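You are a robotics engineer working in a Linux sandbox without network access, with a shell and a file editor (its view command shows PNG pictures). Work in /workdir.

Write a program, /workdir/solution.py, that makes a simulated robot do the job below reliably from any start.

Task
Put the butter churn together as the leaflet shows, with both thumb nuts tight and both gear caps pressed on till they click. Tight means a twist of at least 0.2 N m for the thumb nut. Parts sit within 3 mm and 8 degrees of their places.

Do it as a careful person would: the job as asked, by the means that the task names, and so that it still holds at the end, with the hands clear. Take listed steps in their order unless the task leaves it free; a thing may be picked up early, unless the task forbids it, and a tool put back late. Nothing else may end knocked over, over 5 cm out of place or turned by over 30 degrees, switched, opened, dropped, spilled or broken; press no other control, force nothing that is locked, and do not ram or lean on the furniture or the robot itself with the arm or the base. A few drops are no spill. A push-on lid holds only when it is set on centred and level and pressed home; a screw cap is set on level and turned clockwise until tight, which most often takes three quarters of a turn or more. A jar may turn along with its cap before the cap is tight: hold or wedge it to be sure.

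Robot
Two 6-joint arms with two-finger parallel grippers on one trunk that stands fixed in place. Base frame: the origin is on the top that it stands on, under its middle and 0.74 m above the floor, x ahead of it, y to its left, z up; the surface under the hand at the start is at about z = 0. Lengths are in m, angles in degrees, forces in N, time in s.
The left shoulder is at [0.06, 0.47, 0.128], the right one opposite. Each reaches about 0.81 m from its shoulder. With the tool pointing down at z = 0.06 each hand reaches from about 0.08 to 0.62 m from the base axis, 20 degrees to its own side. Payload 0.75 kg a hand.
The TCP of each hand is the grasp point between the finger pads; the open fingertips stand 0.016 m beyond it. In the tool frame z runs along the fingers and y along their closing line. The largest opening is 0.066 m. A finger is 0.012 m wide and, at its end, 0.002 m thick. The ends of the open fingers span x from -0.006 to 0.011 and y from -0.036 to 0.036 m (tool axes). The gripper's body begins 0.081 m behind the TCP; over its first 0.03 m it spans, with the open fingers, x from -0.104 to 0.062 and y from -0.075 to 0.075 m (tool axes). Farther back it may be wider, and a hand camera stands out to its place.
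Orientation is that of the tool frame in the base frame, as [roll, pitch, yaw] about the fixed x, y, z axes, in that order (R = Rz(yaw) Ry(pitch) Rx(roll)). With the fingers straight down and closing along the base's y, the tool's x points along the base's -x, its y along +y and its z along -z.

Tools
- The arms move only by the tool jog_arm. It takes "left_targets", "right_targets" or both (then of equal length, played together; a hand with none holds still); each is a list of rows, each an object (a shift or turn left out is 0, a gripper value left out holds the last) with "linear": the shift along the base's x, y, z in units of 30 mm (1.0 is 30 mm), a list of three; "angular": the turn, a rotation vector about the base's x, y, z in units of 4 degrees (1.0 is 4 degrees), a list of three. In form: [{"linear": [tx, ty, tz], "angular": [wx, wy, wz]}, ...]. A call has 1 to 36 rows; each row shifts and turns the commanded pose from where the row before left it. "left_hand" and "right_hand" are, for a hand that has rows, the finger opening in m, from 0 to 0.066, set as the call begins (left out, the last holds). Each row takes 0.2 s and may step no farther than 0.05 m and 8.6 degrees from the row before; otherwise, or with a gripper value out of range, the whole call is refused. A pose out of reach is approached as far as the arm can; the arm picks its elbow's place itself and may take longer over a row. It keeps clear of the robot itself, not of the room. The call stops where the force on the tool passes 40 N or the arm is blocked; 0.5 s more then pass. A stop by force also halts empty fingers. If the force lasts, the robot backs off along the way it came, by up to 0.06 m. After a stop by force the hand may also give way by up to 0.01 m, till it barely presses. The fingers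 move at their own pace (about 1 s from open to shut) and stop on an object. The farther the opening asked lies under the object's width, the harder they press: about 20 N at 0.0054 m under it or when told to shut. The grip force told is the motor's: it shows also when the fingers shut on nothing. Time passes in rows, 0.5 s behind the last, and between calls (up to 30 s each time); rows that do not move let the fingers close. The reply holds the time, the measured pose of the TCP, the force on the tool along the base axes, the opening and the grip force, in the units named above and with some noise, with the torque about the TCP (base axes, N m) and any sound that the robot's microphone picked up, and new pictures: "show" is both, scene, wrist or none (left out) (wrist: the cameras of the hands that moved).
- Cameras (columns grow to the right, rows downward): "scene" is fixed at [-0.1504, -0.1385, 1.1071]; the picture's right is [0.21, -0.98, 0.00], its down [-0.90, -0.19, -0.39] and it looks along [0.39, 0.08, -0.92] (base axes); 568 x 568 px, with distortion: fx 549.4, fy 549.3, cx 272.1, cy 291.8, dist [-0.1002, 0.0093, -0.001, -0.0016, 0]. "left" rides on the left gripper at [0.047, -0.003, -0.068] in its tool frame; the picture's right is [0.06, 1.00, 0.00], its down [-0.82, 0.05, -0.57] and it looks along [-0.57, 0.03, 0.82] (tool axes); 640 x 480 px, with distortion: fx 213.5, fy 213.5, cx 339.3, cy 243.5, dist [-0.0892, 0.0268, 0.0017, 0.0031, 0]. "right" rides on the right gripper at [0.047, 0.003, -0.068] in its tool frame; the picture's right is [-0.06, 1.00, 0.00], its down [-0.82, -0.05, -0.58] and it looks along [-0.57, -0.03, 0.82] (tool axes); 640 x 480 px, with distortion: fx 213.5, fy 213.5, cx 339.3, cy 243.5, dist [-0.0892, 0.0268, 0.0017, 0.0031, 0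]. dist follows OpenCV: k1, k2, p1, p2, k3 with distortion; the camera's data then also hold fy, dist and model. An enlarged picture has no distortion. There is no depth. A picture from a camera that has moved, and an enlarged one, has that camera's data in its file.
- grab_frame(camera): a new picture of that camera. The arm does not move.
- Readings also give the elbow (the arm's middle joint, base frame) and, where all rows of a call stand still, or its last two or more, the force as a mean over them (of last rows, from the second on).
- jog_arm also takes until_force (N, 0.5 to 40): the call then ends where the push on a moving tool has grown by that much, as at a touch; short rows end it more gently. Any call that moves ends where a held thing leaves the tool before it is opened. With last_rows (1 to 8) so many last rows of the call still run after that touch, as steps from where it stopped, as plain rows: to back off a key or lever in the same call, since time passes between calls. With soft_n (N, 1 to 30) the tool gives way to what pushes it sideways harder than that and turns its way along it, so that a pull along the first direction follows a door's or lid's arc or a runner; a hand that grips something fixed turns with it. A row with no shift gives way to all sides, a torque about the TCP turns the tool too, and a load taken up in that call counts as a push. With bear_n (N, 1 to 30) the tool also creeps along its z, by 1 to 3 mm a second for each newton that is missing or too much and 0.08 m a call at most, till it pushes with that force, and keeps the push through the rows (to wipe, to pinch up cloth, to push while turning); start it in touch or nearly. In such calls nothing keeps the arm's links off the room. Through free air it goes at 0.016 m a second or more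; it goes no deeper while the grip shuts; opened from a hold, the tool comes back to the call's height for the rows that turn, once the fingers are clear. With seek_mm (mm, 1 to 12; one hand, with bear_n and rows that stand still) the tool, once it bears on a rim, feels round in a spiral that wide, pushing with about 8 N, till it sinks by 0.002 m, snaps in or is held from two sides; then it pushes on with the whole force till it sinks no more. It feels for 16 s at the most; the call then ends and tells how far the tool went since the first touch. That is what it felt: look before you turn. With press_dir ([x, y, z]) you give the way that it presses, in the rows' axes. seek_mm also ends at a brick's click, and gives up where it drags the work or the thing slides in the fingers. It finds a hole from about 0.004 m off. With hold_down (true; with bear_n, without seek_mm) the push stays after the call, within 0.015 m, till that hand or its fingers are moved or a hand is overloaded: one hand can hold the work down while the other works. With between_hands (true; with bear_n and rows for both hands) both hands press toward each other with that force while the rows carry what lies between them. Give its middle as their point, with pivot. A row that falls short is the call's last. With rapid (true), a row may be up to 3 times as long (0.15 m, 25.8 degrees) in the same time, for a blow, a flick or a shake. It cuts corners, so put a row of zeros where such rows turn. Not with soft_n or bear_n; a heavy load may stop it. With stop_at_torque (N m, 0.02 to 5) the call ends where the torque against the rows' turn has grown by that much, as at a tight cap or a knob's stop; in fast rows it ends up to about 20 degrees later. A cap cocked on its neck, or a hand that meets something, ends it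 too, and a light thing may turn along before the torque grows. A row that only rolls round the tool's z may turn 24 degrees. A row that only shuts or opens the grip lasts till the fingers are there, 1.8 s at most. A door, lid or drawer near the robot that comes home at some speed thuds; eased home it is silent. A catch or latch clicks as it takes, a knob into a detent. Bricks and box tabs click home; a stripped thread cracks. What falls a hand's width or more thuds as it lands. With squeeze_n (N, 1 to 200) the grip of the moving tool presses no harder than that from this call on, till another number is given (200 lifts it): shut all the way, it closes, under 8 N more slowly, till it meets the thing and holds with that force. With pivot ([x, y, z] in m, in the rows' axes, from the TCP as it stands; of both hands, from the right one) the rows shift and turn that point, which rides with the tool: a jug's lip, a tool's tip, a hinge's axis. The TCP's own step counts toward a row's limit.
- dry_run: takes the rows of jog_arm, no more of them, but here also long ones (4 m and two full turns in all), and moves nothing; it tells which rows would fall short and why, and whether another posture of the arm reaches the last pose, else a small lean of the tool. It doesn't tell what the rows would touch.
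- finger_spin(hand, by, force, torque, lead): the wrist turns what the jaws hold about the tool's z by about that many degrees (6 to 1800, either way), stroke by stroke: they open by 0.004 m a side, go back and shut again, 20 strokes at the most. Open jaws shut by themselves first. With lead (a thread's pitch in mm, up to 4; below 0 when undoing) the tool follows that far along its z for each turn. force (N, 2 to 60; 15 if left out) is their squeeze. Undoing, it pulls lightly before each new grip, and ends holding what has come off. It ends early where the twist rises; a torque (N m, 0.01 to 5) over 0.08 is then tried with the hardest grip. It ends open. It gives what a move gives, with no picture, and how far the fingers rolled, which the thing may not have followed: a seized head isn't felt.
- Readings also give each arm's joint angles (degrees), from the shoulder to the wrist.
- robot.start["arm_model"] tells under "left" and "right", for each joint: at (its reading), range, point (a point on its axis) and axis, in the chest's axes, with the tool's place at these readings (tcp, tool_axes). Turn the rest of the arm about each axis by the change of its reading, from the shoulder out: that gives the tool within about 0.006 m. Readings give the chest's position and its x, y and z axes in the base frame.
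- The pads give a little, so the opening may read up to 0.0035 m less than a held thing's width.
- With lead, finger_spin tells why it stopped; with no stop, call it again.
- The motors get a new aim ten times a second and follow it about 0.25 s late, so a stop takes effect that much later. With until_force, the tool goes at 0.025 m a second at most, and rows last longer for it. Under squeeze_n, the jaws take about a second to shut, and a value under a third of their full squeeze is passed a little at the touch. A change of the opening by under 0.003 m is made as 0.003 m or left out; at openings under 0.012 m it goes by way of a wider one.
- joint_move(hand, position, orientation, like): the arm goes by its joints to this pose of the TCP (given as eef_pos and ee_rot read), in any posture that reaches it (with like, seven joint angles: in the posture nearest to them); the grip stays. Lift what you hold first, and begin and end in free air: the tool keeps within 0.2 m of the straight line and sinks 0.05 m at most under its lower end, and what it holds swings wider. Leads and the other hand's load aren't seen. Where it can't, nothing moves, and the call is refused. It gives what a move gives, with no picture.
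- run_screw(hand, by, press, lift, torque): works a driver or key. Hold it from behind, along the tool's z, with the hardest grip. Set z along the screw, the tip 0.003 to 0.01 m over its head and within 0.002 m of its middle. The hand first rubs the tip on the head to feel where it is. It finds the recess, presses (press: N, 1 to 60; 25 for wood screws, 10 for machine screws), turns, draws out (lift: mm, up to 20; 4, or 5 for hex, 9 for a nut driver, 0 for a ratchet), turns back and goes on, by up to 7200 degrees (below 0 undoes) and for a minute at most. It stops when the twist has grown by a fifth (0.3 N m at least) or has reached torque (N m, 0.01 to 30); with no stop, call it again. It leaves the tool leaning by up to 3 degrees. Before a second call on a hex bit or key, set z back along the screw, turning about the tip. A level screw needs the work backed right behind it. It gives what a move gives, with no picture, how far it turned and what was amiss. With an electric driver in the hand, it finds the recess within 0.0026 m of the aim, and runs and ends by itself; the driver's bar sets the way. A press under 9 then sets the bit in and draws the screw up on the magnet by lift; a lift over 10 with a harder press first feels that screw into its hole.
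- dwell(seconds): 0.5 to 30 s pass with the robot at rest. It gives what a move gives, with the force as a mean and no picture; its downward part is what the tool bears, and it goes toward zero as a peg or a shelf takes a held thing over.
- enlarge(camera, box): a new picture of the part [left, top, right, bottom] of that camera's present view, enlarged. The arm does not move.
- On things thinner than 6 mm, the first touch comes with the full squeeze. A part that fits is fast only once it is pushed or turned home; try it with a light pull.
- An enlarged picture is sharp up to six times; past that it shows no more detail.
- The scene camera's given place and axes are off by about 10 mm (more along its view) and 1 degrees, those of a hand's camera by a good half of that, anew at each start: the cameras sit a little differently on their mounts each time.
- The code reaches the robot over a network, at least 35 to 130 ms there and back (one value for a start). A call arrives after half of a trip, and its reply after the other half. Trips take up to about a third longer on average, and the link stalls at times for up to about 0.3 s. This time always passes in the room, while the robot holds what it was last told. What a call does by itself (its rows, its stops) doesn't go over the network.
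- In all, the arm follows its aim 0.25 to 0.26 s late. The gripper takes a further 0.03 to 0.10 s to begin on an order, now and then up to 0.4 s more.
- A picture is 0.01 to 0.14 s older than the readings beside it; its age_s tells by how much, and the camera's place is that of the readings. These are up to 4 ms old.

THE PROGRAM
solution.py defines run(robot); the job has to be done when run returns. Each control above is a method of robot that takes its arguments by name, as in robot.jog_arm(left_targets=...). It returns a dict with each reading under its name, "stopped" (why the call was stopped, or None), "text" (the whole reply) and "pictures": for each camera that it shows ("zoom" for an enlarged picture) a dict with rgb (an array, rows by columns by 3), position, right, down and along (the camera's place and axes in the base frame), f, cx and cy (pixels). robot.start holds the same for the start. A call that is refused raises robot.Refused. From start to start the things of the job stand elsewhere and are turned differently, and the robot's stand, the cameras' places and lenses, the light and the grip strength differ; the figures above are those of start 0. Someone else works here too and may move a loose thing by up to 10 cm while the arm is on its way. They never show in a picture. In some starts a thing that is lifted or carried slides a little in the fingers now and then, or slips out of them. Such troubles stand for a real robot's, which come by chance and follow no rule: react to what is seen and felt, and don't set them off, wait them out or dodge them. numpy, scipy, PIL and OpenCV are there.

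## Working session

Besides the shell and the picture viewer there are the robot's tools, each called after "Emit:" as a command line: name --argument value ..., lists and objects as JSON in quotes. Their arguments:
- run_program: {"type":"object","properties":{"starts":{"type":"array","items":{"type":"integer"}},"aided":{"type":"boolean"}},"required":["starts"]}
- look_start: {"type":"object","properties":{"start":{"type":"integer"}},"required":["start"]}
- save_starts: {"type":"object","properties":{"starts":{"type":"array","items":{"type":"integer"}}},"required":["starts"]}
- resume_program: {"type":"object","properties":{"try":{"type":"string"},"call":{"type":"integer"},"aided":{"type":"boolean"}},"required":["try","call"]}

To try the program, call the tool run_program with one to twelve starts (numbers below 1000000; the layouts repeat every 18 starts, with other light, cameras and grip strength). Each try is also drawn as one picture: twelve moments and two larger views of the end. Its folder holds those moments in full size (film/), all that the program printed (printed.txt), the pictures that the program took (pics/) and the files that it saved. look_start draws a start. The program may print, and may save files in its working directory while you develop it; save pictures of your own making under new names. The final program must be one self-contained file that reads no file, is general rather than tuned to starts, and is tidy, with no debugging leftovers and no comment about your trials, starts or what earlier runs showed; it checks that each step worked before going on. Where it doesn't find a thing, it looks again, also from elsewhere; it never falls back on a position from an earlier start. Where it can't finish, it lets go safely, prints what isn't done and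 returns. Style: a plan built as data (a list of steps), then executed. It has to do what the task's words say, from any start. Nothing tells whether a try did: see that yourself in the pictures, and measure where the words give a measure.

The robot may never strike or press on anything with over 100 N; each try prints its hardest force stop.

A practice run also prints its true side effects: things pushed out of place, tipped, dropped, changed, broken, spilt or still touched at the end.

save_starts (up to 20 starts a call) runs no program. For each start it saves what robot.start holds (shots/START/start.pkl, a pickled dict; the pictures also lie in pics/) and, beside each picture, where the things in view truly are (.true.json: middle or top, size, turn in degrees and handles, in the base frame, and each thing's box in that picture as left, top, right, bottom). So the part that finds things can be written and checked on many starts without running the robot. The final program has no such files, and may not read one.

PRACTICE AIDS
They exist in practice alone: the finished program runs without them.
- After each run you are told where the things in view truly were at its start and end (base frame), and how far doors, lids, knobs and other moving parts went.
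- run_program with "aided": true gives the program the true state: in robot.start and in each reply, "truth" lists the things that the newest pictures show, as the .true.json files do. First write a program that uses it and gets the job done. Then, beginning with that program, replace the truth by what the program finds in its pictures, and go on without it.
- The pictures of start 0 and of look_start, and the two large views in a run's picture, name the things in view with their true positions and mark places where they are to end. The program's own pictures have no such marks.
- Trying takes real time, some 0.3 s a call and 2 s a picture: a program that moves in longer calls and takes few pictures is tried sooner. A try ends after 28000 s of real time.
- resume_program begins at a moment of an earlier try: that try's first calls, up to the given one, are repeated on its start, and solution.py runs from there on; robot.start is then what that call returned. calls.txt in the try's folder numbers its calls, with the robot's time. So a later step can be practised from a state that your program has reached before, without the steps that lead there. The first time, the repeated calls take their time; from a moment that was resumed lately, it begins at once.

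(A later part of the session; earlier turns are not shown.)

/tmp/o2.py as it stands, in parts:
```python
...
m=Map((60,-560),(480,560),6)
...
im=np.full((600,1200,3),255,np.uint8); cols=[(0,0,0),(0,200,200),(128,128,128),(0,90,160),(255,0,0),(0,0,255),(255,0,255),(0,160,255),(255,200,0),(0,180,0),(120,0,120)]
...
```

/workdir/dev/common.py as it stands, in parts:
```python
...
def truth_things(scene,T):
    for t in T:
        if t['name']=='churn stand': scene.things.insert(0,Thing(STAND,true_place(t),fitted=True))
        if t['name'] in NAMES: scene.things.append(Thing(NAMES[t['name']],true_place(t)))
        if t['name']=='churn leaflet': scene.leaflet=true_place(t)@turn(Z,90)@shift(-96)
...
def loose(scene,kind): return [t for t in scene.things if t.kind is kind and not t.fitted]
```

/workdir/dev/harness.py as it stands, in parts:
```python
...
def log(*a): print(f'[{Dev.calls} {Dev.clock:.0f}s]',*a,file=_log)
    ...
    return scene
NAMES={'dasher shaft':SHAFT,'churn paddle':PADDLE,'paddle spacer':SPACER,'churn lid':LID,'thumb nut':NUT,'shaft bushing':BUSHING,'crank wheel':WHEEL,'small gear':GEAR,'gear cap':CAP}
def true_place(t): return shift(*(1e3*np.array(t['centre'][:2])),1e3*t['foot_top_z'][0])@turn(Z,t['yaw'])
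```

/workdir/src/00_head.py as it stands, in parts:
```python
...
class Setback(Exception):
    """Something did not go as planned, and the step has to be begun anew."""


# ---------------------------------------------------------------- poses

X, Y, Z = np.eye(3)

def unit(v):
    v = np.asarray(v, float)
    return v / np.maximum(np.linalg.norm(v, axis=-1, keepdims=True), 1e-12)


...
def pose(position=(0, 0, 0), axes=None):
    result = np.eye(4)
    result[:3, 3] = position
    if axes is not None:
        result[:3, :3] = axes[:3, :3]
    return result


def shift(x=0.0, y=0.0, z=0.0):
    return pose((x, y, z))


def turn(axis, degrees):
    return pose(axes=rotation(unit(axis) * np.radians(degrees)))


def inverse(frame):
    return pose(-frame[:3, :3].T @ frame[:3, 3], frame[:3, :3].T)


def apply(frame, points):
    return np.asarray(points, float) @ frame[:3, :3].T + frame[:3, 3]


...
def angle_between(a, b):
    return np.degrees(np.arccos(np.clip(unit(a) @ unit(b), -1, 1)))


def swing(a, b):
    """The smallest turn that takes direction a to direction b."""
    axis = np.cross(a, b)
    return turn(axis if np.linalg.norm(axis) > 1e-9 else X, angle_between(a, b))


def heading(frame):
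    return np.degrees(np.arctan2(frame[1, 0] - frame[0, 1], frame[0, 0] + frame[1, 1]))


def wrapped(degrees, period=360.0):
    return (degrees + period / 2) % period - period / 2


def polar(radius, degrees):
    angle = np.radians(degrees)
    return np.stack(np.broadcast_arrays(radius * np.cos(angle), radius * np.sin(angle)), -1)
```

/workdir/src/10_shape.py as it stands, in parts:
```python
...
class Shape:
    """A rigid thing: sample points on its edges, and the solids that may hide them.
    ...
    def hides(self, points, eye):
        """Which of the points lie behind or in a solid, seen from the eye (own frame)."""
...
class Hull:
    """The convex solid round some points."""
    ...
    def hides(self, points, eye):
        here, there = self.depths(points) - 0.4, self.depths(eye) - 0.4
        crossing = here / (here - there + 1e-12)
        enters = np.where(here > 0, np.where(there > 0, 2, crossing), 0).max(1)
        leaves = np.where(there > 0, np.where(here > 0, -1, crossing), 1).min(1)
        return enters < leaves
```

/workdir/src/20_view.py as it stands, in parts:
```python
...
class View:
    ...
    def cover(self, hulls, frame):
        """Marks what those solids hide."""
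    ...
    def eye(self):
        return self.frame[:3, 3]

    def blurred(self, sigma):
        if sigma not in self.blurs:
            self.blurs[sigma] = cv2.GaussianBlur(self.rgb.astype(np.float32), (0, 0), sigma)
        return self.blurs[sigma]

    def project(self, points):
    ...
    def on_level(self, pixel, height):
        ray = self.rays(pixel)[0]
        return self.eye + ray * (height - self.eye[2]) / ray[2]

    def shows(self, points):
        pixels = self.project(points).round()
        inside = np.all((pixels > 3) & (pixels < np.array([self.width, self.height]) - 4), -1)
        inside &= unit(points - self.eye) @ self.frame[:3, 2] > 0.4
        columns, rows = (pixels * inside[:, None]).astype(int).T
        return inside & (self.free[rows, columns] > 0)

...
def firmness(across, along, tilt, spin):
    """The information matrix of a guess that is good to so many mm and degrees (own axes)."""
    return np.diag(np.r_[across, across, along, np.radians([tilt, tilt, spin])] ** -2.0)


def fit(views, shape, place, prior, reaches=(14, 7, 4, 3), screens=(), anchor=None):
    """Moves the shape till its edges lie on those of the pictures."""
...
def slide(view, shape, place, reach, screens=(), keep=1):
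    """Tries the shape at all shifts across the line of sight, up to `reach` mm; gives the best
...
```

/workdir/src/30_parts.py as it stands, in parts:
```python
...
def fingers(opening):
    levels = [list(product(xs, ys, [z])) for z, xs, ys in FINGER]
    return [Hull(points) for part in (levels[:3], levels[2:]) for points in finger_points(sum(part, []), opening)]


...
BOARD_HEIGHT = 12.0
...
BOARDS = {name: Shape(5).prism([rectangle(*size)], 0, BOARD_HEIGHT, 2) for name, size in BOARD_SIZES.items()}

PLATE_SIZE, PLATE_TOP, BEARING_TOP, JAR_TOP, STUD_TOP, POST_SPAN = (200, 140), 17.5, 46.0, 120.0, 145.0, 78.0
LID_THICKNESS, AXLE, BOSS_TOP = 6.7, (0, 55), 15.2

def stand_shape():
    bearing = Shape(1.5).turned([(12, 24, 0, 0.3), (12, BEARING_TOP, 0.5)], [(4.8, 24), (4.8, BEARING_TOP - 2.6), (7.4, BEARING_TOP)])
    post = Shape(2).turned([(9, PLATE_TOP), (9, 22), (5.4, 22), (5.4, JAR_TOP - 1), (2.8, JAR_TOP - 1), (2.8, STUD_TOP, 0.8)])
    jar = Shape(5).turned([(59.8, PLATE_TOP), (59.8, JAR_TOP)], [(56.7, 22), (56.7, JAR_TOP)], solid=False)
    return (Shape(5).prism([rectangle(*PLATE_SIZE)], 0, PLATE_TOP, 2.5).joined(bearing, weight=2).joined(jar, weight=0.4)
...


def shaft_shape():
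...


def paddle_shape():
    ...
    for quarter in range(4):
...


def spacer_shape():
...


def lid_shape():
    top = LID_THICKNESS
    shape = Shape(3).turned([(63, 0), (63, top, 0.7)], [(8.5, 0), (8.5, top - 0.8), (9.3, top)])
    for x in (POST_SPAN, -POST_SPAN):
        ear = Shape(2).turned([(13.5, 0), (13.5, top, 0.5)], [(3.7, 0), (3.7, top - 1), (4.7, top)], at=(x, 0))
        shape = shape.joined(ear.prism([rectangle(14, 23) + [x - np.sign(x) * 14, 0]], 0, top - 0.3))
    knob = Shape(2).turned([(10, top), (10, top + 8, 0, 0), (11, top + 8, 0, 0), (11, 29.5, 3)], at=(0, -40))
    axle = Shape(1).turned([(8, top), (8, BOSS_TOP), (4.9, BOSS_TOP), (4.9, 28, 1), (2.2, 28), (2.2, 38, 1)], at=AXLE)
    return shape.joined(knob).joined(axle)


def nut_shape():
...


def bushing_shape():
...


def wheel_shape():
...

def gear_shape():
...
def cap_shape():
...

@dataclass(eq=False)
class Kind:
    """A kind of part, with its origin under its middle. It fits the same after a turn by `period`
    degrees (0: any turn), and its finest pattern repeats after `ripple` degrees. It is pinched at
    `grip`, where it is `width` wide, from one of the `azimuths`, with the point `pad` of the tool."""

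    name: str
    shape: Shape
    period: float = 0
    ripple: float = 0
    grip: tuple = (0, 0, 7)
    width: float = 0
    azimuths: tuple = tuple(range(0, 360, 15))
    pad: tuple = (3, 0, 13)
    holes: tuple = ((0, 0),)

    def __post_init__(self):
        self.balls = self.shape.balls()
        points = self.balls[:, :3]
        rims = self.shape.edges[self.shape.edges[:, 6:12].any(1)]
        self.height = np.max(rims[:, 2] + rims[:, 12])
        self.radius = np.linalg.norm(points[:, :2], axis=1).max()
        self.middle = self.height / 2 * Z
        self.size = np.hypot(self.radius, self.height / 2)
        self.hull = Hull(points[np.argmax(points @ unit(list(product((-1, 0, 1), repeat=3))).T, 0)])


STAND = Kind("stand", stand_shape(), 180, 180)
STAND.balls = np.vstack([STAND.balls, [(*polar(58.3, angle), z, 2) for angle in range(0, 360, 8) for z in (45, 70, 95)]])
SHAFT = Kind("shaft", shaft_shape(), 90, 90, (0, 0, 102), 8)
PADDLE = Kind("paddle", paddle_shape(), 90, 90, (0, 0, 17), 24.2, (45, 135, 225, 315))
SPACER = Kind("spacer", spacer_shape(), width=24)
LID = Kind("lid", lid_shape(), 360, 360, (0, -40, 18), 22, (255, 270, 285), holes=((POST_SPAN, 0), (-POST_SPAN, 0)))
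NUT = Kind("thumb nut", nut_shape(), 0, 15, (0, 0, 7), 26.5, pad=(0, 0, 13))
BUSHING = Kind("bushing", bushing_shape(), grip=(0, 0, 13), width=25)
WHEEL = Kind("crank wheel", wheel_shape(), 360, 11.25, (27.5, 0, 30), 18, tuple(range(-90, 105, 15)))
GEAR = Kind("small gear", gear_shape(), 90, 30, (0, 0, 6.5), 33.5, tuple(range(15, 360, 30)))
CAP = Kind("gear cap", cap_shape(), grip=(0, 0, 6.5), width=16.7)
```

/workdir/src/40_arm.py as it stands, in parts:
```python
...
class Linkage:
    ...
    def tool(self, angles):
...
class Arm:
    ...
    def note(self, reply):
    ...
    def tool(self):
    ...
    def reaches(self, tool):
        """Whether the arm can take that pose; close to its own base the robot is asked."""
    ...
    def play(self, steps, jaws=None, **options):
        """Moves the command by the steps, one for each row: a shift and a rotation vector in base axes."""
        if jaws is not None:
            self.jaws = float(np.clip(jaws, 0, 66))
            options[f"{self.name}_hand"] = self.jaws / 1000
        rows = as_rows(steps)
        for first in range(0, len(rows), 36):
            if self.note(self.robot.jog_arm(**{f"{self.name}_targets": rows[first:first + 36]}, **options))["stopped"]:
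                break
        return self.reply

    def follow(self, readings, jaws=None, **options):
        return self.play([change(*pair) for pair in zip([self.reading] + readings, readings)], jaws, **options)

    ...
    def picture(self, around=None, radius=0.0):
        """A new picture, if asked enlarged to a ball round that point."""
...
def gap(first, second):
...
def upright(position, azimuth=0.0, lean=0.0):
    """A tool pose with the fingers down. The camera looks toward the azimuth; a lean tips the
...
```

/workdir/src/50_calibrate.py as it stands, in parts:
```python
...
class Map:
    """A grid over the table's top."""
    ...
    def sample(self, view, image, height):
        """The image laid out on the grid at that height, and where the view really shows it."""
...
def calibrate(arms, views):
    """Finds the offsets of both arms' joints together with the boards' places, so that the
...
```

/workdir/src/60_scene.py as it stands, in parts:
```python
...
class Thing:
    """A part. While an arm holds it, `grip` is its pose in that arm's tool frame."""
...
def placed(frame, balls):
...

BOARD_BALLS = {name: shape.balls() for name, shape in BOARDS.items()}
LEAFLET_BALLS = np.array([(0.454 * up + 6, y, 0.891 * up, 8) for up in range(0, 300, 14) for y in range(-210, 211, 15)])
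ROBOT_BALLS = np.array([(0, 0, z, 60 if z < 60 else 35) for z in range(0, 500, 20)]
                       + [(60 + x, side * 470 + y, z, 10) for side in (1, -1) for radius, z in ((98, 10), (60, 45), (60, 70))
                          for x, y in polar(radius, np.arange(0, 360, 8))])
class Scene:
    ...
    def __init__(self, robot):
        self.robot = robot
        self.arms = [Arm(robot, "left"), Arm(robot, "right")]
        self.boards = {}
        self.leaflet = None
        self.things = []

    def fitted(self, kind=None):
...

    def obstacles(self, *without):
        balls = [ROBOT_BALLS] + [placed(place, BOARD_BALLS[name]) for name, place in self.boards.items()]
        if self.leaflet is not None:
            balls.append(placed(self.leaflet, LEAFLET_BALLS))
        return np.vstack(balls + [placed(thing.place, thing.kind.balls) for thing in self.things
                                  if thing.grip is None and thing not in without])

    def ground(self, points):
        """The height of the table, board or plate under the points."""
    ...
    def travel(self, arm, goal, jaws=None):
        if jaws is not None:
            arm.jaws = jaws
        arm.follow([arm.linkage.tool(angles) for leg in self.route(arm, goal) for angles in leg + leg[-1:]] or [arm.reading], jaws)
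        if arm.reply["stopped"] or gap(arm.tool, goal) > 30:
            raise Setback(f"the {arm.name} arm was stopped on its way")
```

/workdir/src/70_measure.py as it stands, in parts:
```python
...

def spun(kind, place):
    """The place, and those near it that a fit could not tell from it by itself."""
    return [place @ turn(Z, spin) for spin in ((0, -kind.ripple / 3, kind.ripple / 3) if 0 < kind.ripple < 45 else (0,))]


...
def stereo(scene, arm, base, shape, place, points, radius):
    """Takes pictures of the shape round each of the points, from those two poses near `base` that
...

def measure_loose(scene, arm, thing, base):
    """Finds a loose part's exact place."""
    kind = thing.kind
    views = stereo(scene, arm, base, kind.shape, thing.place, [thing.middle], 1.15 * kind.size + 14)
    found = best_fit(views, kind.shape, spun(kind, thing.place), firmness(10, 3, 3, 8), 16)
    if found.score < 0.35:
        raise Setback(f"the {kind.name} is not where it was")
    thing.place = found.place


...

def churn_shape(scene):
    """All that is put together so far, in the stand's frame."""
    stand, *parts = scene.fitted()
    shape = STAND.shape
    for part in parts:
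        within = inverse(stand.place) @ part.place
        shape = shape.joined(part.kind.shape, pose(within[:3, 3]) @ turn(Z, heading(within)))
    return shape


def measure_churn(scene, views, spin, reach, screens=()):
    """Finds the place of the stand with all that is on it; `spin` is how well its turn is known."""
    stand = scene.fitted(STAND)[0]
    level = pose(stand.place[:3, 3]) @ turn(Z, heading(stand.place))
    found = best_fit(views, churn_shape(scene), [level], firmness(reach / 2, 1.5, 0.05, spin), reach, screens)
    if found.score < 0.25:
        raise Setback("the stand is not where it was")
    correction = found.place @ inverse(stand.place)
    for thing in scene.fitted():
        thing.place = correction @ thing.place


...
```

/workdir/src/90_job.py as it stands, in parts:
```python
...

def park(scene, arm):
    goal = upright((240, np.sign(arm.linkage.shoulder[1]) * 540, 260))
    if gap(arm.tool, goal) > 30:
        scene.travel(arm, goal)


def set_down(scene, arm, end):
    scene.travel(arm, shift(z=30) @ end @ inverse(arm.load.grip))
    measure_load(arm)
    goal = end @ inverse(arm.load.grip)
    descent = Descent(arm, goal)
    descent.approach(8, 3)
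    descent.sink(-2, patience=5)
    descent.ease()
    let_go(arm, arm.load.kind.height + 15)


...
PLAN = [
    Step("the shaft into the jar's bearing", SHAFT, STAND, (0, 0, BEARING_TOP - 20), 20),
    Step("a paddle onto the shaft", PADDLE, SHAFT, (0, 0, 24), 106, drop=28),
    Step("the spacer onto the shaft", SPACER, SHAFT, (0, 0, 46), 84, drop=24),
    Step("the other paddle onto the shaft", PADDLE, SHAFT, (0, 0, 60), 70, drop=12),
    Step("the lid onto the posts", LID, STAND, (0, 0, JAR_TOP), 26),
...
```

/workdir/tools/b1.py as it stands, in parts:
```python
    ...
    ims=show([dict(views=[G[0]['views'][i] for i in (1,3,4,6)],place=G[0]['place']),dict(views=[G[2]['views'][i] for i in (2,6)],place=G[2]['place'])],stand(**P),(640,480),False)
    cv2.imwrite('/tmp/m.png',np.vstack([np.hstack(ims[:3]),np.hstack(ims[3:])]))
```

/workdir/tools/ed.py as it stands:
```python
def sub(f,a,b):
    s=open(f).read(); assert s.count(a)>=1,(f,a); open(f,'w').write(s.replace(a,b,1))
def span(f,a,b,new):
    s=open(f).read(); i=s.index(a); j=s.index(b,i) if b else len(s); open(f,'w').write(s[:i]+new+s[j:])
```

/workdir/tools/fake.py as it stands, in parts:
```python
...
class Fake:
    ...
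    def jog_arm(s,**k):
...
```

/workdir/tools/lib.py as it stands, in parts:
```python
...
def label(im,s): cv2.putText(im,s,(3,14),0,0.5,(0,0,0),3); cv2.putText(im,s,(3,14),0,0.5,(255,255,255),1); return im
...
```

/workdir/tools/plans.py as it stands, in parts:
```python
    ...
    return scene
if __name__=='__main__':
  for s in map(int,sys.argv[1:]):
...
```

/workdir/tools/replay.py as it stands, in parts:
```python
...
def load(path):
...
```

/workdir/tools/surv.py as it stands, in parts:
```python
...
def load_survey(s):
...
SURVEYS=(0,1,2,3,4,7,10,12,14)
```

```bash
cd /workdir && python3 - <<'EOF'
exec(open('/workdir/tools/ed.py').read())
sub('src/00_head.py','''    """Something did not go as planned, and the step has to be begun anew."""
''','''    """Something did not go as planned, and the step has to be begun anew."""


class Lost(Setback):
    """A thing is not where it was thought to be, so the table has to be searched again."""
''')
sub('src/30_parts.py','(2.2, 28), (2.2, 38, 1)]','(2.2, 28), (2.2, 36, 1)]')
sub('src/30_parts.py','''
PLATE_SIZE,''','''HOLDER, HOLDER_FLOOR = (-85, 75), 16.0
HOLDER_SHAPE = Shape(3).turned([(16, BOARD_HEIGHT), (16, 36)], [(5, HOLDER_FLOOR), (5, 36)], at=HOLDER)

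PLATE_SIZE,''')
span('src/30_parts.py','@dataclass(eq=False)\nclass Kind',None,'''@dataclass(eq=False)
class Kind:
    """A kind of part, with its origin under its middle.

    It fits the same after a turn by `period` degrees (0: any turn), its finest pattern repeats after
    `ripple` degrees, and it may be found tipped by up to `tumble` degrees (90: both faces are alike).
    It is pinched at `grip`, where it is `width` wide, from one of the `azimuths`, with the point `pad`
    of the tool.
    """

    name: str
    shape: Shape
    hue: str = "wood"
    period: float = 0
    ripple: float = 0
    tumble: float = 180
    grip: tuple = (0, 0, 7)
    width: float = 0
    azimuths: tuple = tuple(range(0, 360, 15))
    pad: tuple = (3, 0, 13)
    holes: tuple = ((0, 0),)

    def __post_init__(self):
        self.balls = self.shape.balls()
        points = self.balls[:, :3]
        rims = self.shape.edges[self.shape.edges[:, 6:12].any(1)]
        self.height = np.max(rims[:, 2] + rims[:, 12])
        self.radius = np.linalg.norm(points[:, :2], axis=1).max()
        self.middle = self.height / 2 * Z
        self.size = np.hypot(self.radius, self.height / 2)
        directions = unit(list(product((-2, -1, 0, 1, 2), (-2, -1, 0, 1, 2), (-2, 0, 2))))
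        farthest = np.argmax(points @ directions.T + self.balls[:, 3:], 0)
        self.hull = Hull(points[farthest] + self.balls[farthest, 3:] * directions)

    def turned(self, axes):
        """The part after that turn about its middle."""
        return pose(self.middle) @ axes @ pose(-self.middle)

    def alike(self, place, reference):
        """Of the places that look the same as that one, the nearest to the reference."""
        if self.tumble == 90 and place[:3, 2] @ reference[:3, 2] < 0:
            place = place @ self.turned(turn(X, 180))
        spin, step = heading(inverse(place) @ reference), self.period or self.ripple
        return place @ turn(Z, step * round(spin / step) if step else spin)


STAND = Kind("stand", stand_shape(), period=180, ripple=180)
STAND.balls = np.vstack([STAND.balls, [(*polar(58.3, angle), z, 2) for angle in range(0, 360, 8) for z in (45, 70, 95)]])
SHAFT = Kind("shaft", shaft_shape(), period=90, ripple=90, grip=(0, 0, 102), width=8)
PADDLE = Kind("paddle", paddle_shape(), period=90, ripple=90, tumble=90, grip=(0, 0, 17), width=24.2, azimuths=(45, 135, 225, 315))
SPACER = Kind("spacer", spacer_shape(), "blue", tumble=90, width=24)
LID = Kind("lid", lid_shape(), "red", period=360, ripple=360, tumble=20, grip=(0, -40, 18), width=22,
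           azimuths=(240, 255, 270, 285, 300), holes=((POST_SPAN, 0), (-POST_SPAN, 0)))
NUT = Kind("thumb nut", nut_shape(), "brass", ripple=15, grip=(0, 0, 6), width=26.5, pad=(0.5, 0, 13))
BUSHING = Kind("bushing", bushing_shape(), "white", grip=(0, 0, 13), width=25)
WHEEL = Kind("crank wheel", wheel_shape(), "white", period=360, ripple=11.25, tumble=20, grip=(27.5, 0, 30), width=18,
             azimuths=tuple(range(-90, 105, 15)))
GEAR = Kind("small gear", gear_shape(), "brass", period=90, ripple=30, tumble=90, grip=(0, 0, 6.5), width=33.5,
            azimuths=tuple(range(15, 360, 30)))
CAP = Kind("gear cap", cap_shape(), "green", grip=(0, 0, 6.5), width=16.7)
LOOKALIKES = (NUT, GEAR, BUSHING)
''')
sub('src/60_scene.py','''for name, shape in BOARDS.items()}
''','''for name, shape in BOARDS.items()}
BOARD_BALLS["dasher board"] = np.vstack([BOARD_BALLS["dasher board"], HOLDER_SHAPE.balls()])
''')
sub('src/60_scene.py','''        self.leaflet = None
        self.things = []
''','''        self.clutter = np.zeros((0, 4))
        self.things = []
        self.false_hints = []
        self.surveys = 0
''')
sub('src/60_scene.py','''    def obstacles(self, *without):
        balls = [ROBOT_BALLS] + [placed(place, BOARD_BALLS[name]) for name, place in self.boards.items()]
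        if self.leaflet is not None:
            balls.append(placed(self.leaflet, LEAFLET_BALLS))
''','''    def loose(self, kind):
        return [thing for thing in self.things if not thing.fitted and thing.kind is kind]

    def obstacles(self, *without):
        balls = [ROBOT_BALLS, self.clutter] + [placed(place, BOARD_BALLS[name]) for name, place in self.boards.items()]
''')
span('src/60_scene.py','        if arm.reply["stopped"] or',None,'''        if gap(arm.tool, goal) > 30:
            raise Setback(f"the {arm.name} arm did not get where it was going")

    def park(self, arm):
        goal = upright((240, np.sign(arm.linkage.shoulder[1]) * 540, 260))
        if gap(arm.tool, goal) > 30:
            self.travel(arm, goal)
''')
span('src/40_arm.py','''            if self.note(self.robot.jog_arm''','    def follow','''            stopped = self.note(self.robot.jog_arm(**{f"{self.name}_targets": rows[first:first + 36]}, **options))["stopped"]
            if stopped and "left the tool" in stopped:
                raise Lost(f"a part slipped out of the {self.name} hand")
            if stopped and "stop_at_torque" not in options:
                raise Setback(f"the {self.name} arm was stopped: {stopped}")
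        return self.reply

''')
span('src/70_measure.py','FINE =','def spun','''CLOSE, FAR = (16, 10, 7, 5, 3), (6, 4, 3, 2.5, 2)


def merit(found):
    return (found.score - 0.15) * found.count ** 0.4


def best_fit(views, shape, guesses, prior, reach, screens=(), reaches=CLOSE):
    """The best of the fits from each guess and from its likeliest shifts by up to `reach` mm."""
    starts = [(guess, guess) for guess in guesses if len(guesses) < 20]
    shifted = [(score, guess, place) for guess in guesses if reach for score, place in slide(views[0], shape, guess, reach, screens, keep=2)]
    starts += [entry[1:] for entry in sorted(shifted, key=lambda entry: -entry[0])[:24]]
    rough = [(fit(views, shape, place, prior, reaches[:2], screens, guess), guess) for guess, place in starts or [(guesses[0],) * 2]]
    rough.sort(key=lambda pair: -merit(pair[0]))
    fine = [fit(views, shape, found.place, prior, reaches[2:], screens, guess) for found, guess in rough[:5]]
    for found in fine:
        singles = [fit([view], shape, found.place, firmness(0.5, 0.5, 0.3, 0.3), reaches[2:], screens) for view in views]
        found.score = sum(single.score * single.count for single in singles) / (sum(single.count for single in singles) + 1e-9)
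    return max(fine, key=merit)


''')
span('src/70_measure.py','def measure_loose','def churn_shape','''def spins(kind):
    """Turns about the part's axis, so many that a fit from one of them finds the true one."""
    span = kind.period or kind.ripple
    return [turn(Z, spin) for spin in np.arange(0, span, np.clip(kind.ripple / 3, span / 32, 15))] if span else [np.eye(4)]


def tumbles(kind):
    """Turns to all the directions that the part's axis may have."""
    count = int(np.clip(0.12 * kind.size ** 2, 70, 400)) if kind.tumble > 45 else 170
    heights = 1 - 2 * (np.arange(count) + 0.5) / count
    directions = np.c_[polar(np.sqrt(1 - heights ** 2), 137.508 * np.arange(count)), heights]
    rolls = spins(kind)[:{GEAR: 3, NUT: 1, SHAFT: 1}.get(kind)]
    return [swing(Z, direction) @ roll for direction in directions if angle_between(direction, Z) < kind.tumble + 3 for roll in rolls]


def find_pose(views, kind, middle, turns, reach, screens=(), reaches=CLOSE):
    """Finds how a part of that kind lies near that point."""
    guesses = [pose(middle) @ axes @ pose(-kind.middle) for axes in turns]
    found = best_fit(views, kind.shape, guesses, firmness(10, 10, 12, 8), reach, screens, reaches)
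    return best_fit(views, kind.shape, [found.place @ spin for spin in spins(kind)] + spun(kind, found.place)[1:],
                    firmness(4, 4, 5, 5), 2 * (len(spins(kind)) > 15), screens, reaches)


def measure_loose(scene, arm, thing, base):
    """Finds how a loose part lies, and makes sure that it is the right part."""
    kind = thing.kind
    views = stereo(scene, arm, base, kind.shape, thing.place, [thing.middle], 1.15 * kind.size + 16)
    screens = [(other.kind.shape, other.place) for other in scene.fitted() if gap(other.place, thing.place) < 200]
    level = [*spins(kind), *[turn(X, 180)] * (kind.tumble == 180 and kind is not SHAFT)]
    found = max(best_fit(views, kind.shape, spun(kind, thing.place), firmness(10, 5, 8, 8), 18, screens),
                find_pose(views, kind, thing.middle, level, 18, screens), key=merit)
    if found.score < 0.55 or kind.size < 20 and angle_between(found.place[:3, 2], Z) > 4:
        found = max(found, find_pose(views, kind, thing.middle, tumbles(kind), 18, screens), key=merit)
    middle = apply(found.place, kind.middle)
    rivals = [find_pose(views, other, middle, [pose(axes=found.place) @ spin for spin in spins(other)[:3]], 4, screens)
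              for other in LOOKALIKES if kind in LOOKALIKES and other is not kind]
    if found.score < 0.4 or any(rival.score > found.score + 0.05 for rival in rivals):
        scene.false_hints.append((kind, thing.middle))
        raise Lost(f"the {kind.name} is not where it was seen")
    thing.place = kind.alike(found.place, pose(axes=thing.place if found.place[2, 2] < 0.3 and kind.tumble > 90 else uprighted(kind, thing.place)))


def uprighted(kind, place):
    return place @ kind.turned(turn(X, 180)) if kind.tumble == 90 and place[2, 2] < 0 else place


def measure_load(arm):
    """Finds how the part sits in the fingers."""
    thing, kind = arm.load, arm.load.kind
    if arm.opening < min(kind.width, kind.height) - 5:
        raise Lost(f"the {kind.name} is not in the fingers")
    view = arm.picture(apply(arm.tool @ thing.grip, kind.middle), 1.3 * kind.size + 4)
    view.screens = [screen for screen in view.screens if screen[0] is not kind.shape]
    found = best_fit([view], kind.shape, spun(kind, view.tool @ thing.grip), firmness(2, 2, 4, 5), 6)
    if found.score < 0.5:
        pivots = [pose(kind.pad) @ turn(Y, tip) @ pose(-np.array(kind.pad)) for tip in (-32, -20, -10, 10, 20, 32)]
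        found = max(found, best_fit([view], kind.shape, [view.tool @ pivot @ thing.grip for pivot in pivots],
                                    firmness(4, 4, 6, 6), 10), key=merit)
    thing.place = kind.alike(found.place, view.tool @ thing.grip)
    thing.grip = inverse(view.tool) @ thing.place
    if found.score < 0.3:
        raise Setback(f"the {kind.name} cannot be made out in the fingers")


''')
sub('src/70_measure.py','''    thing.place = kind.alike(found.place, pose(axes=thing.place if found.place[2, 2] < 0.3 and kind.tumble > 90 else uprighted(kind, thing.place)))


def uprighted(kind, place):
    return place @ kind.turned(turn(X, 180)) if kind.tumble == 90 and place[2, 2] < 0 else place
''','''    thing.place = kind.alike(found.place, thing.place if thing.tilt < 100 else np.eye(4))
''')
sub('src/70_measure.py','raise Setback("the stand is not','raise Lost("the stand is not')
EOF
cat > src/72_search.py <<'EOF'


# ---------------------------------------------------------------- searching the table

LOOKOUTS = ((280, 620, 15), (300, 470, 0), (170, 330, 0), (330, 290, 45), (350, 100, -10), (200, 90, -50), (250, 260, -80))
HUES = {"red": (1.09, 0.05, 0.3), "green": (-0.85, -0.43, 0.3), "blue": (-0.46, 0.75, 0.25),
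        "brass": (0.02, -0.5, 0.18), "white": (-0.14, 0.28, 0.1), "table": (0.03, 0.02, 0.13)}


def look_around(scene):
    """A round of pictures from both hands; each round is taken from somewhat other places."""
    dx, dy = polar(25 * (scene.surveys > 0), 137.5 * scene.surveys)
    swivel = 15 * ((scene.surveys + 1) % 3 - 1)
    scene.surveys += 1
    views = []
    for arm in scene.arms:
        scene.park(arm)
    for arm, side in zip(scene.arms, (1, -1)):
        for x, y, azimuth in LOOKOUTS:
            scene.travel(arm, upright((x + dx, side * y + dy, 255), side * azimuth + swivel), 66)
            view = arm.picture()
            view.cover(fingers(66), view.tool)
            view.screens = []
            views.append(view)
        scene.park(arm)
    return views


def tones(scene, views):
    """For each view an image of redness, blueness and brightness, as compared with the table's."""
    sides = [place[1, 3] for place in scene.boards.values()]
    table = Map((100, min(sides) - 150), (460, max(sides) + 150), 8)
    bare = scene.ground(np.dstack([table.points, table.points[..., :1]])) == 0
    mixer = np.float32([[1, 0, 1 / 3], [-1, -1, 1 / 3], [0, 1, 1 / 3]])
    images = [np.log(view.blurred(0.6) + 8) @ mixer for view in views]
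    samples = {arm: [] for arm in scene.arms}
    for view, image in zip(views, images):
        flat, seen = table.sample(view, image, 0)
        samples[view.arm].append(flat[seen & bare])
    medians = {arm: np.median(np.vstack(found), 0) for arm, found in samples.items()}
    return [image - medians[view.arm] for view, image in zip(views, images)]


class Chart(Map):
    """What a round of pictures shows at one height, seen from above: how much each spot has each
    hue and, as "wood", how much it stands out from its ground."""

    def __init__(self, scene, views, images, low, high, height):
        super().__init__(low, high, 2)
        self.height = height
        self.ground = scene.ground(np.dstack([self.points, self.points[..., :1]])).astype(np.float32)
        plain = cv2.morphologyEx(self.ground, cv2.MORPH_GRADIENT, np.ones((9, 9))) == 0
        self.cues, total = dict.fromkeys([*HUES, "wood"], 0), 0.02
        for view, image in zip(views, images):
            flat, seen = self.sample(view, image, height)
            redness, blueness, light = np.moveaxis(flat, 2, 0)
            weight = seen / (1 + np.sum((self.points - view.eye[:2]) ** 2, 2, dtype=np.float32) / (view.eye[2] - height) ** 2) ** 3
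            total += weight
            for hue, (red, blue, spread) in HUES.items():
                self.cues[hue] += weight * np.exp(-((redness - red) ** 2 + (blueness - blue) ** 2) / (2 * spread ** 2))
            board = self.ground == BOARD_HEIGHT
            for region in (seen & board, seen & ~board):
                light = light - region * (np.median(light[region]) if region.any() else 0)
            level = cv2.medianBlur(np.clip(128 + 100 * light * seen, 0, 255).astype(np.uint8), 35) / 100 - 1.28
            self.cues["wood"] += weight * np.where(plain, np.clip(np.abs(light - level) / 0.22 - 0.25, 0, 1), 0.15)
        self.cues = {name: np.float32(cue / total) for name, cue in self.cues.items()}
        self.cues["foreign"] = np.float32(1 - 0.02 / total - self.cues["table"])

    def match(self, cue, shape, reach):
        """How much more of the cue lies where the shape is 1 than where it is -1, for each spot."""
        stencil = self.stencil(shape, reach)
        stencil = np.where(stencil > 0, 1 / np.sum(stencil > 0), stencil / np.sum(stencil < 0))
        return cv2.filter2D(self.cues[cue], -1, stencil, borderType=cv2.BORDER_CONSTANT)

    def hints(self, kind):
        """Score, middle and turn of the spots that look like a part of that kind."""
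        turns = {PADDLE: spins(kind), SHAFT: [turn(Z, spin) @ turn(Y, 90) for spin in range(0, 180, 9)]}.get(kind, [np.eye(4)])

        def outline(axes):
            def shape(points):
                local = apply(inverse(axes), np.c_[points.reshape(-1, 2), np.full(points[..., 0].size, -100)]) + kind.middle
                inside = kind.shape.hides(local, 1e6 * axes[2, :3]).reshape(points.shape[:2])
                away = cv2.distanceTransform(np.uint8(~inside), cv2.DIST_L2, 3) * self.pitch
                return inside - 1.0 * ((away > 5) & (away < 16))
            return shape

        scores = np.array([self.match(kind.hue, outline(axes), int(kind.size) + 16) for axes in turns])
        best = scores.max(0)
        cells = np.argwhere((best == cv2.dilate(best, np.ones((13, 13)))) & (best > 0.1))
        heights = self.ground + (5 if kind is SHAFT else kind.height / 2) if self.height < 20 else 0 * best + self.height
        return [(best[i, j], np.r_[self.points[i, j], heights[i, j]], turns[scores[:, i, j].argmax()]) for i, j in cells]


def nearest_views(views, point, count=3):
    seeing = [view for view in views if view.shows(np.array([point]))[0]] or views
    return sorted(seeing, key=lambda view: np.linalg.norm(view.eye - point))[:count]


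def find_stand(scene, views):
    """The stand is looked for where it was or, at first, between the boards."""
    if scene.fitted():
        guesses = [scene.fitted(STAND)[0].place @ turn(Z, spin) for spin in range(-30, 31, 6)]
    else:
        middle = np.mean([place[:3, 3] for place in scene.boards.values()], 0)
        guesses = [pose(middle) @ turn(Z, spin) for spin in range(-132, -45, 6)]
        scene.things.insert(0, Thing(STAND, guesses[0], fitted=True))
    near, shape = nearest_views(views, guesses[0][:3, 3], 4), churn_shape(scene)
    starts = [(score, pose((*near[0].on_level(view.project(place[:3, 3]), 0)[:2], 0)) if False else shift(*view.on_level(view.project(apply(place, 20 * Z)), 20)[:2]) @ pose(axes=guess))
              for view in near for guess in guesses for score, place in slide(view, shape, guess, 130, keep=2)]
    starts.sort(key=lambda start: -start[0])
    found = best_fit(near, shape, [place for _, place in starts[:16]], firmness(15, 1, 0.1, 5), 0, reaches=(10, 6, 4, 3, 2))
    if found.score < 0.25:
        raise Lost("the stand is not to be seen")
    move_churn(scene, found.place)


def find_leaflet(chart):
    """The place of the middle of the leaflet's foot."""
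    def foot(spin):
        def shape(points):
            ahead, aside = np.moveaxis(points @ turn(Z, spin)[:2, :2], -1, 0)
            behind, within = (ahead > 4) & (ahead < 40), np.abs(aside) < 205
            return (behind & within) - 1.0 * (within & (ahead < -4) & (ahead > -40) | behind & (np.abs(np.abs(aside) - 270) < 50))
        return shape

    turns = range(-15, 16, 3)
    scores = np.array([chart.match("foreign", foot(spin), 330) for spin in turns]) * (chart.points[..., 0] > 400)
    spin, *cell = np.unravel_index(scores.argmax(), scores.shape)
    return shift(*chart.points[tuple(cell)] - [4, 0]) @ turn(Z, turns[spin])


def find_clutter(scene, chart, leaflet):
    """Balls for the leaflet and for other large things that have no part in the job."""
    other = cv2.morphologyEx(np.uint8(cv2.blur(chart.cues["foreign"], (7, 7)) > 0.5), cv2.MORPH_OPEN, np.ones((17, 17)))
    heights = np.minimum(3 * chart.pitch * cv2.distanceTransform(other, cv2.DIST_L2, 3), 55)[::5, ::5]
    points = chart.points[::5, ::5]
    keep = (heights > 0) & (apply(inverse(leaflet), np.dstack([points, heights]))[..., 0] < 0) | (heights > 0) & (np.abs(points[..., 1] - leaflet[1, 3]) > 330)
    known = [(thing.middle, thing.kind.size + 25) for thing in scene.things]
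    for middle, reach in known + [(arm.linkage.shoulder, 150) for arm in scene.arms] + [(0 * Z, 110)]:
        keep &= np.linalg.norm(points - middle[:2], axis=2) > reach
    return np.vstack([placed(leaflet, LEAFLET_BALLS), np.c_[points[keep], heights[keep] - 5, np.full(keep.sum(), 5)]])


def find_parts(scene, views, charts, leaflet, wanted):
    """Puts a thing into the scene for each of the kinds, at its likeliest spot."""
    stand = scene.fitted(STAND)[0]
    foreign = cv2.blur(charts[0].cues["foreign"], (35, 35))

    def credit(kind, score, middle):
        ahead, aside, _ = apply(inverse(leaflet), middle)
        taken = [other for other in scene.things if (other.kind.hue == kind.hue or kind.hue == "wood" or {kind, other.kind} <= {*LOOKALIKES})
                 and np.linalg.norm(other.middle - middle) < (8 if other.fitted and middle[2] > 20 else other.kind.radius + 8)]
        by_robot = np.min(np.linalg.norm(ROBOT_BALLS[:, :2] - middle[:2], axis=1) - ROBOT_BALLS[:, 3]) < 4
        bearing = kind is BUSHING and middle[2] < 110 and np.linalg.norm((middle - stand.middle)[:2]) < 62
        if taken or by_robot or bearing or ahead > 0 and abs(aside) < 260:
            return 0
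        cell = tuple(np.clip((middle[:2] - charts[0].low) / charts[0].pitch, 0, np.array(foreign.shape) - 1).astype(int))
        amid_cloth = kind.size < 40 and middle[2] < 20 and foreign[cell] > 0.6 or kind.hue == "wood" and foreign[cell] > 0.4
        doubts = sum(other is kind and np.linalg.norm(point - middle) < 15 for other, point in scene.false_hints)
        return score * 0.3 ** (doubts + amid_cloth + (middle[2] > 25) / 3)

    for kind in sorted(wanted, key=[LID, WHEEL, CAP, SPACER, GEAR, NUT, BUSHING, SHAFT, PADDLE].index):
        hints = [hint for chart in (charts if kind.hue != "wood" else charts[:1]) for hint in chart.hints(kind)]
        if kind is SHAFT:
            hints.append((2, apply(scene.boards["dasher board"], (*HOLDER, HOLDER_FLOOR)) + kind.middle, np.eye(4)))
        rated = sorted(((credit(kind, *hint[:2]), *hint[1:]) for hint in hints), key=lambda hint: -hint[0])
        options = []
        for rating, middle, axes in [hint for hint in rated[:4] if hint[0] > max(0.03, 0.35 * rated[0][0])]:
            turns = [axes, axes @ turn(Y, 180)] if axes[2, 2] < 0.5 else [axes] if kind is PADDLE else spins(kind)
            guesses = [pose(middle) @ axes @ pose(-kind.middle) for axes in turns]
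            found = best_fit(nearest_views(views, middle), kind.shape, guesses, firmness(5, 3, 3, 6), 8, reaches=FAR)
            options.append((found.score ** 3 * rating, found.place))
        if options:
            scene.things.append(Thing(kind, max(options, key=lambda option: option[0])[1]))


def study(scene, views, wanted):
    find_stand(scene, views)
    scene.things = scene.fitted()
    images = tones(scene, views)
    middle = scene.fitted(STAND)[0].middle[:2]
    charts = [Chart(scene, views, images, (10, -830), (640, 830), 15)]
    if scene.surveys > 1:
        charts += [Chart(scene, views, images, middle - 130, middle + 130, height) for height in (32, 60, 85, 110, 135, 155)]
    leaflet = find_leaflet(charts[0])
    find_parts(scene, views, charts, leaflet, wanted)
    scene.clutter = find_clutter(scene, charts[0], leaflet)
    return charts, leaflet


def survey(scene, wanted):
    """Looks over the whole table for the boards, the stand, the leaflet and the wanted kinds of parts."""
    views = look_around(scene)
    boards, score = calibrate(scene.arms, views)
    if score < 0.3:
        raise Lost("the boards are not to be seen")
    scene.boards = boards
    study(scene, views, wanted)
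EOF
python3 - <<'EOF'
exec(open('/workdir/tools/ed.py').read())
sub('src/72_search.py','pose((*near[0].on_level(view.project(place[:3, 3]), 0)[:2], 0)) if False else ','')
sub('src/70_measure.py','''    correction = found.place @ inverse(stand.place)
    for thing in scene.fitted():
        thing.place = correction @ thing.place
''','''    move_churn(scene, found.place)


def move_churn(scene, place):
    correction = place @ inverse(scene.fitted(STAND)[0].place)
    for thing in scene.fitted():
        thing.place = correction @ thing.place
''')
span('src/90_job.py','def park','def set_down','')
EOF
cat > tools/det.py <<'EOF'
exec(open('/workdir/tools/surv.py').read())
NAMES={'churn stand':STAND,'dasher shaft':SHAFT,'churn paddle':PADDLE,'paddle spacer':SPACER,'churn lid':LID,'thumb nut':NUT,'shaft bushing':BUSHING,'crank wheel':WHEEL,'small gear':GEAR,'gear cap':CAP}
def report(scene,T):
    out=[]
    for th in scene.things:
        c=[t for t in T if NAMES.get(t['name']) is th.kind]
        if not c: out.append(f'{th.kind.name[-5:]}?{th.middle.round()}'); continue
        t=min(c,key=lambda t:np.linalg.norm(1e3*np.array(t['centre'])-th.middle)); d=th.middle-1e3*np.array(t['centre']); e=wrapped(heading(th.place)-t['yaw'],th.kind.period) if th.kind.period and th.kind is not GEAR else 0
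        out.append(f"{th.kind.name[-5:]} {np.hypot(*d[:2]):.0f}"+(f"/{e:.0f}d" if abs(e)>6 else '')+(' !!!' if np.hypot(*d[:2])>15 else ''))
    return ' | '.join(out)
def chart_image(scene,c,leaflet):
    q=c.cues; im=np.dstack([q['blue']+q['white'],q['green']+q['white']+q['brass']*.7,q['red']+q['white']+q['brass']])+q['wood'][...,None]*.5; im=np.clip(im*255,0,255).astype(np.uint8)
    px=lambda p: tuple(int(x) for x in ((np.array(p[:2])-c.low)/c.pitch)[::-1])
    for b in scene.clutter[::2]: cv2.circle(im,px(b),0,(255,0,255),-1)
    for th in scene.things: cv2.circle(im,px(th.middle),int(th.kind.radius/2)+4,(0,255,255),1)
    return np.ascontiguousarray(im[::-1,::-1])
if __name__=='__main__':
  ims=[]
  for s in map(int,sys.argv[1:] or SURVEYS):
    scene,views,T=load_survey(s); t=time.time()
    for v in views: v.screens=[]
    charts,leaflet=study(scene,views,[st.kind for st in PLAN]); lf=[t for t in T if 'leaflet' in t['name']][0]
    print(s,'%.0fs'%(time.time()-t),report(scene,T),'| leaf',(leaflet[:2,3]-1e3*np.array(lf['centre'][:2])).round(),round(heading(leaflet)-lf['yaw']-90),flush=True)
    ims.append(label(chart_image(scene,charts[0],leaflet),str(s)))
  ims+=[ims[0]*0]*(len(ims)%2); cv2.imwrite('/tmp/m.png',np.vstack([np.hstack(ims[i:i+2]) for i in range(0,len(ims),2)]))
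EOF
python3 tools/det.py 0 1 3 4 7 14
```

```text
0 10s stand 4 | lid 4 | wheel 5 | r cap 5 | r cap 7 | pacer 5 |  gear 3 | b nut 5 | b nut 4 | shing 162 !!! | shaft 4 | addle 791/14d !!! | addle 985/-16d !!! | leaf [-94.   0.] 0
1 9s stand 3 | lid 5 | wheel 5 | r cap 5 | r cap 4 | pacer 2 |  gear 4 | b nut 3 | b nut 5 | shing 3 | shaft 3 | addle 398 !!! | addle 801/-10d !!! | leaf [-103.   -7.] 2
3 10s stand 5 | lid 7 | wheel 5 | r cap 4 | r cap 5 | pacer 4 |  gear 6 | b nut 5 | b nut 8 | shing 4 | shaft 333/-28d !!! | addle 2 | addle 232/20d !!! | leaf [-103.   -6.] 1
4 10s stand 11 | lid 12 | wheel 11/6d | r cap 11 | r cap 10 | pacer 11 |  gear 13 | b nut 12 | b nut 11 | shing 10 | shaft 10 | addle 11 | addle 783 !!! | leaf [-98.   1.] 0Traceback (most recent call last):
  File "/workdir/tools/det.py", line 22, in <module>
    charts,leaflet=study(scene,views,[st.kind for st in PLAN]); lf=[t for t in T if 'leaflet' in t['name']][0]
                   ~~~~~^^^^^^^^^^^^^^^^^^^^^^^^^^^^^^^^^^^^^^
  File "/workdir/src/72_search.py", line 178, in study
    find_stand(scene, views)
    ~~~~~~~~~~^^^^^^^^^^^^^^
  File "/workdir/src/72_search.py", line 113, in find_stand
    raise Lost("the stand is not to be seen")
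Lost: the stand is not to be seen
```

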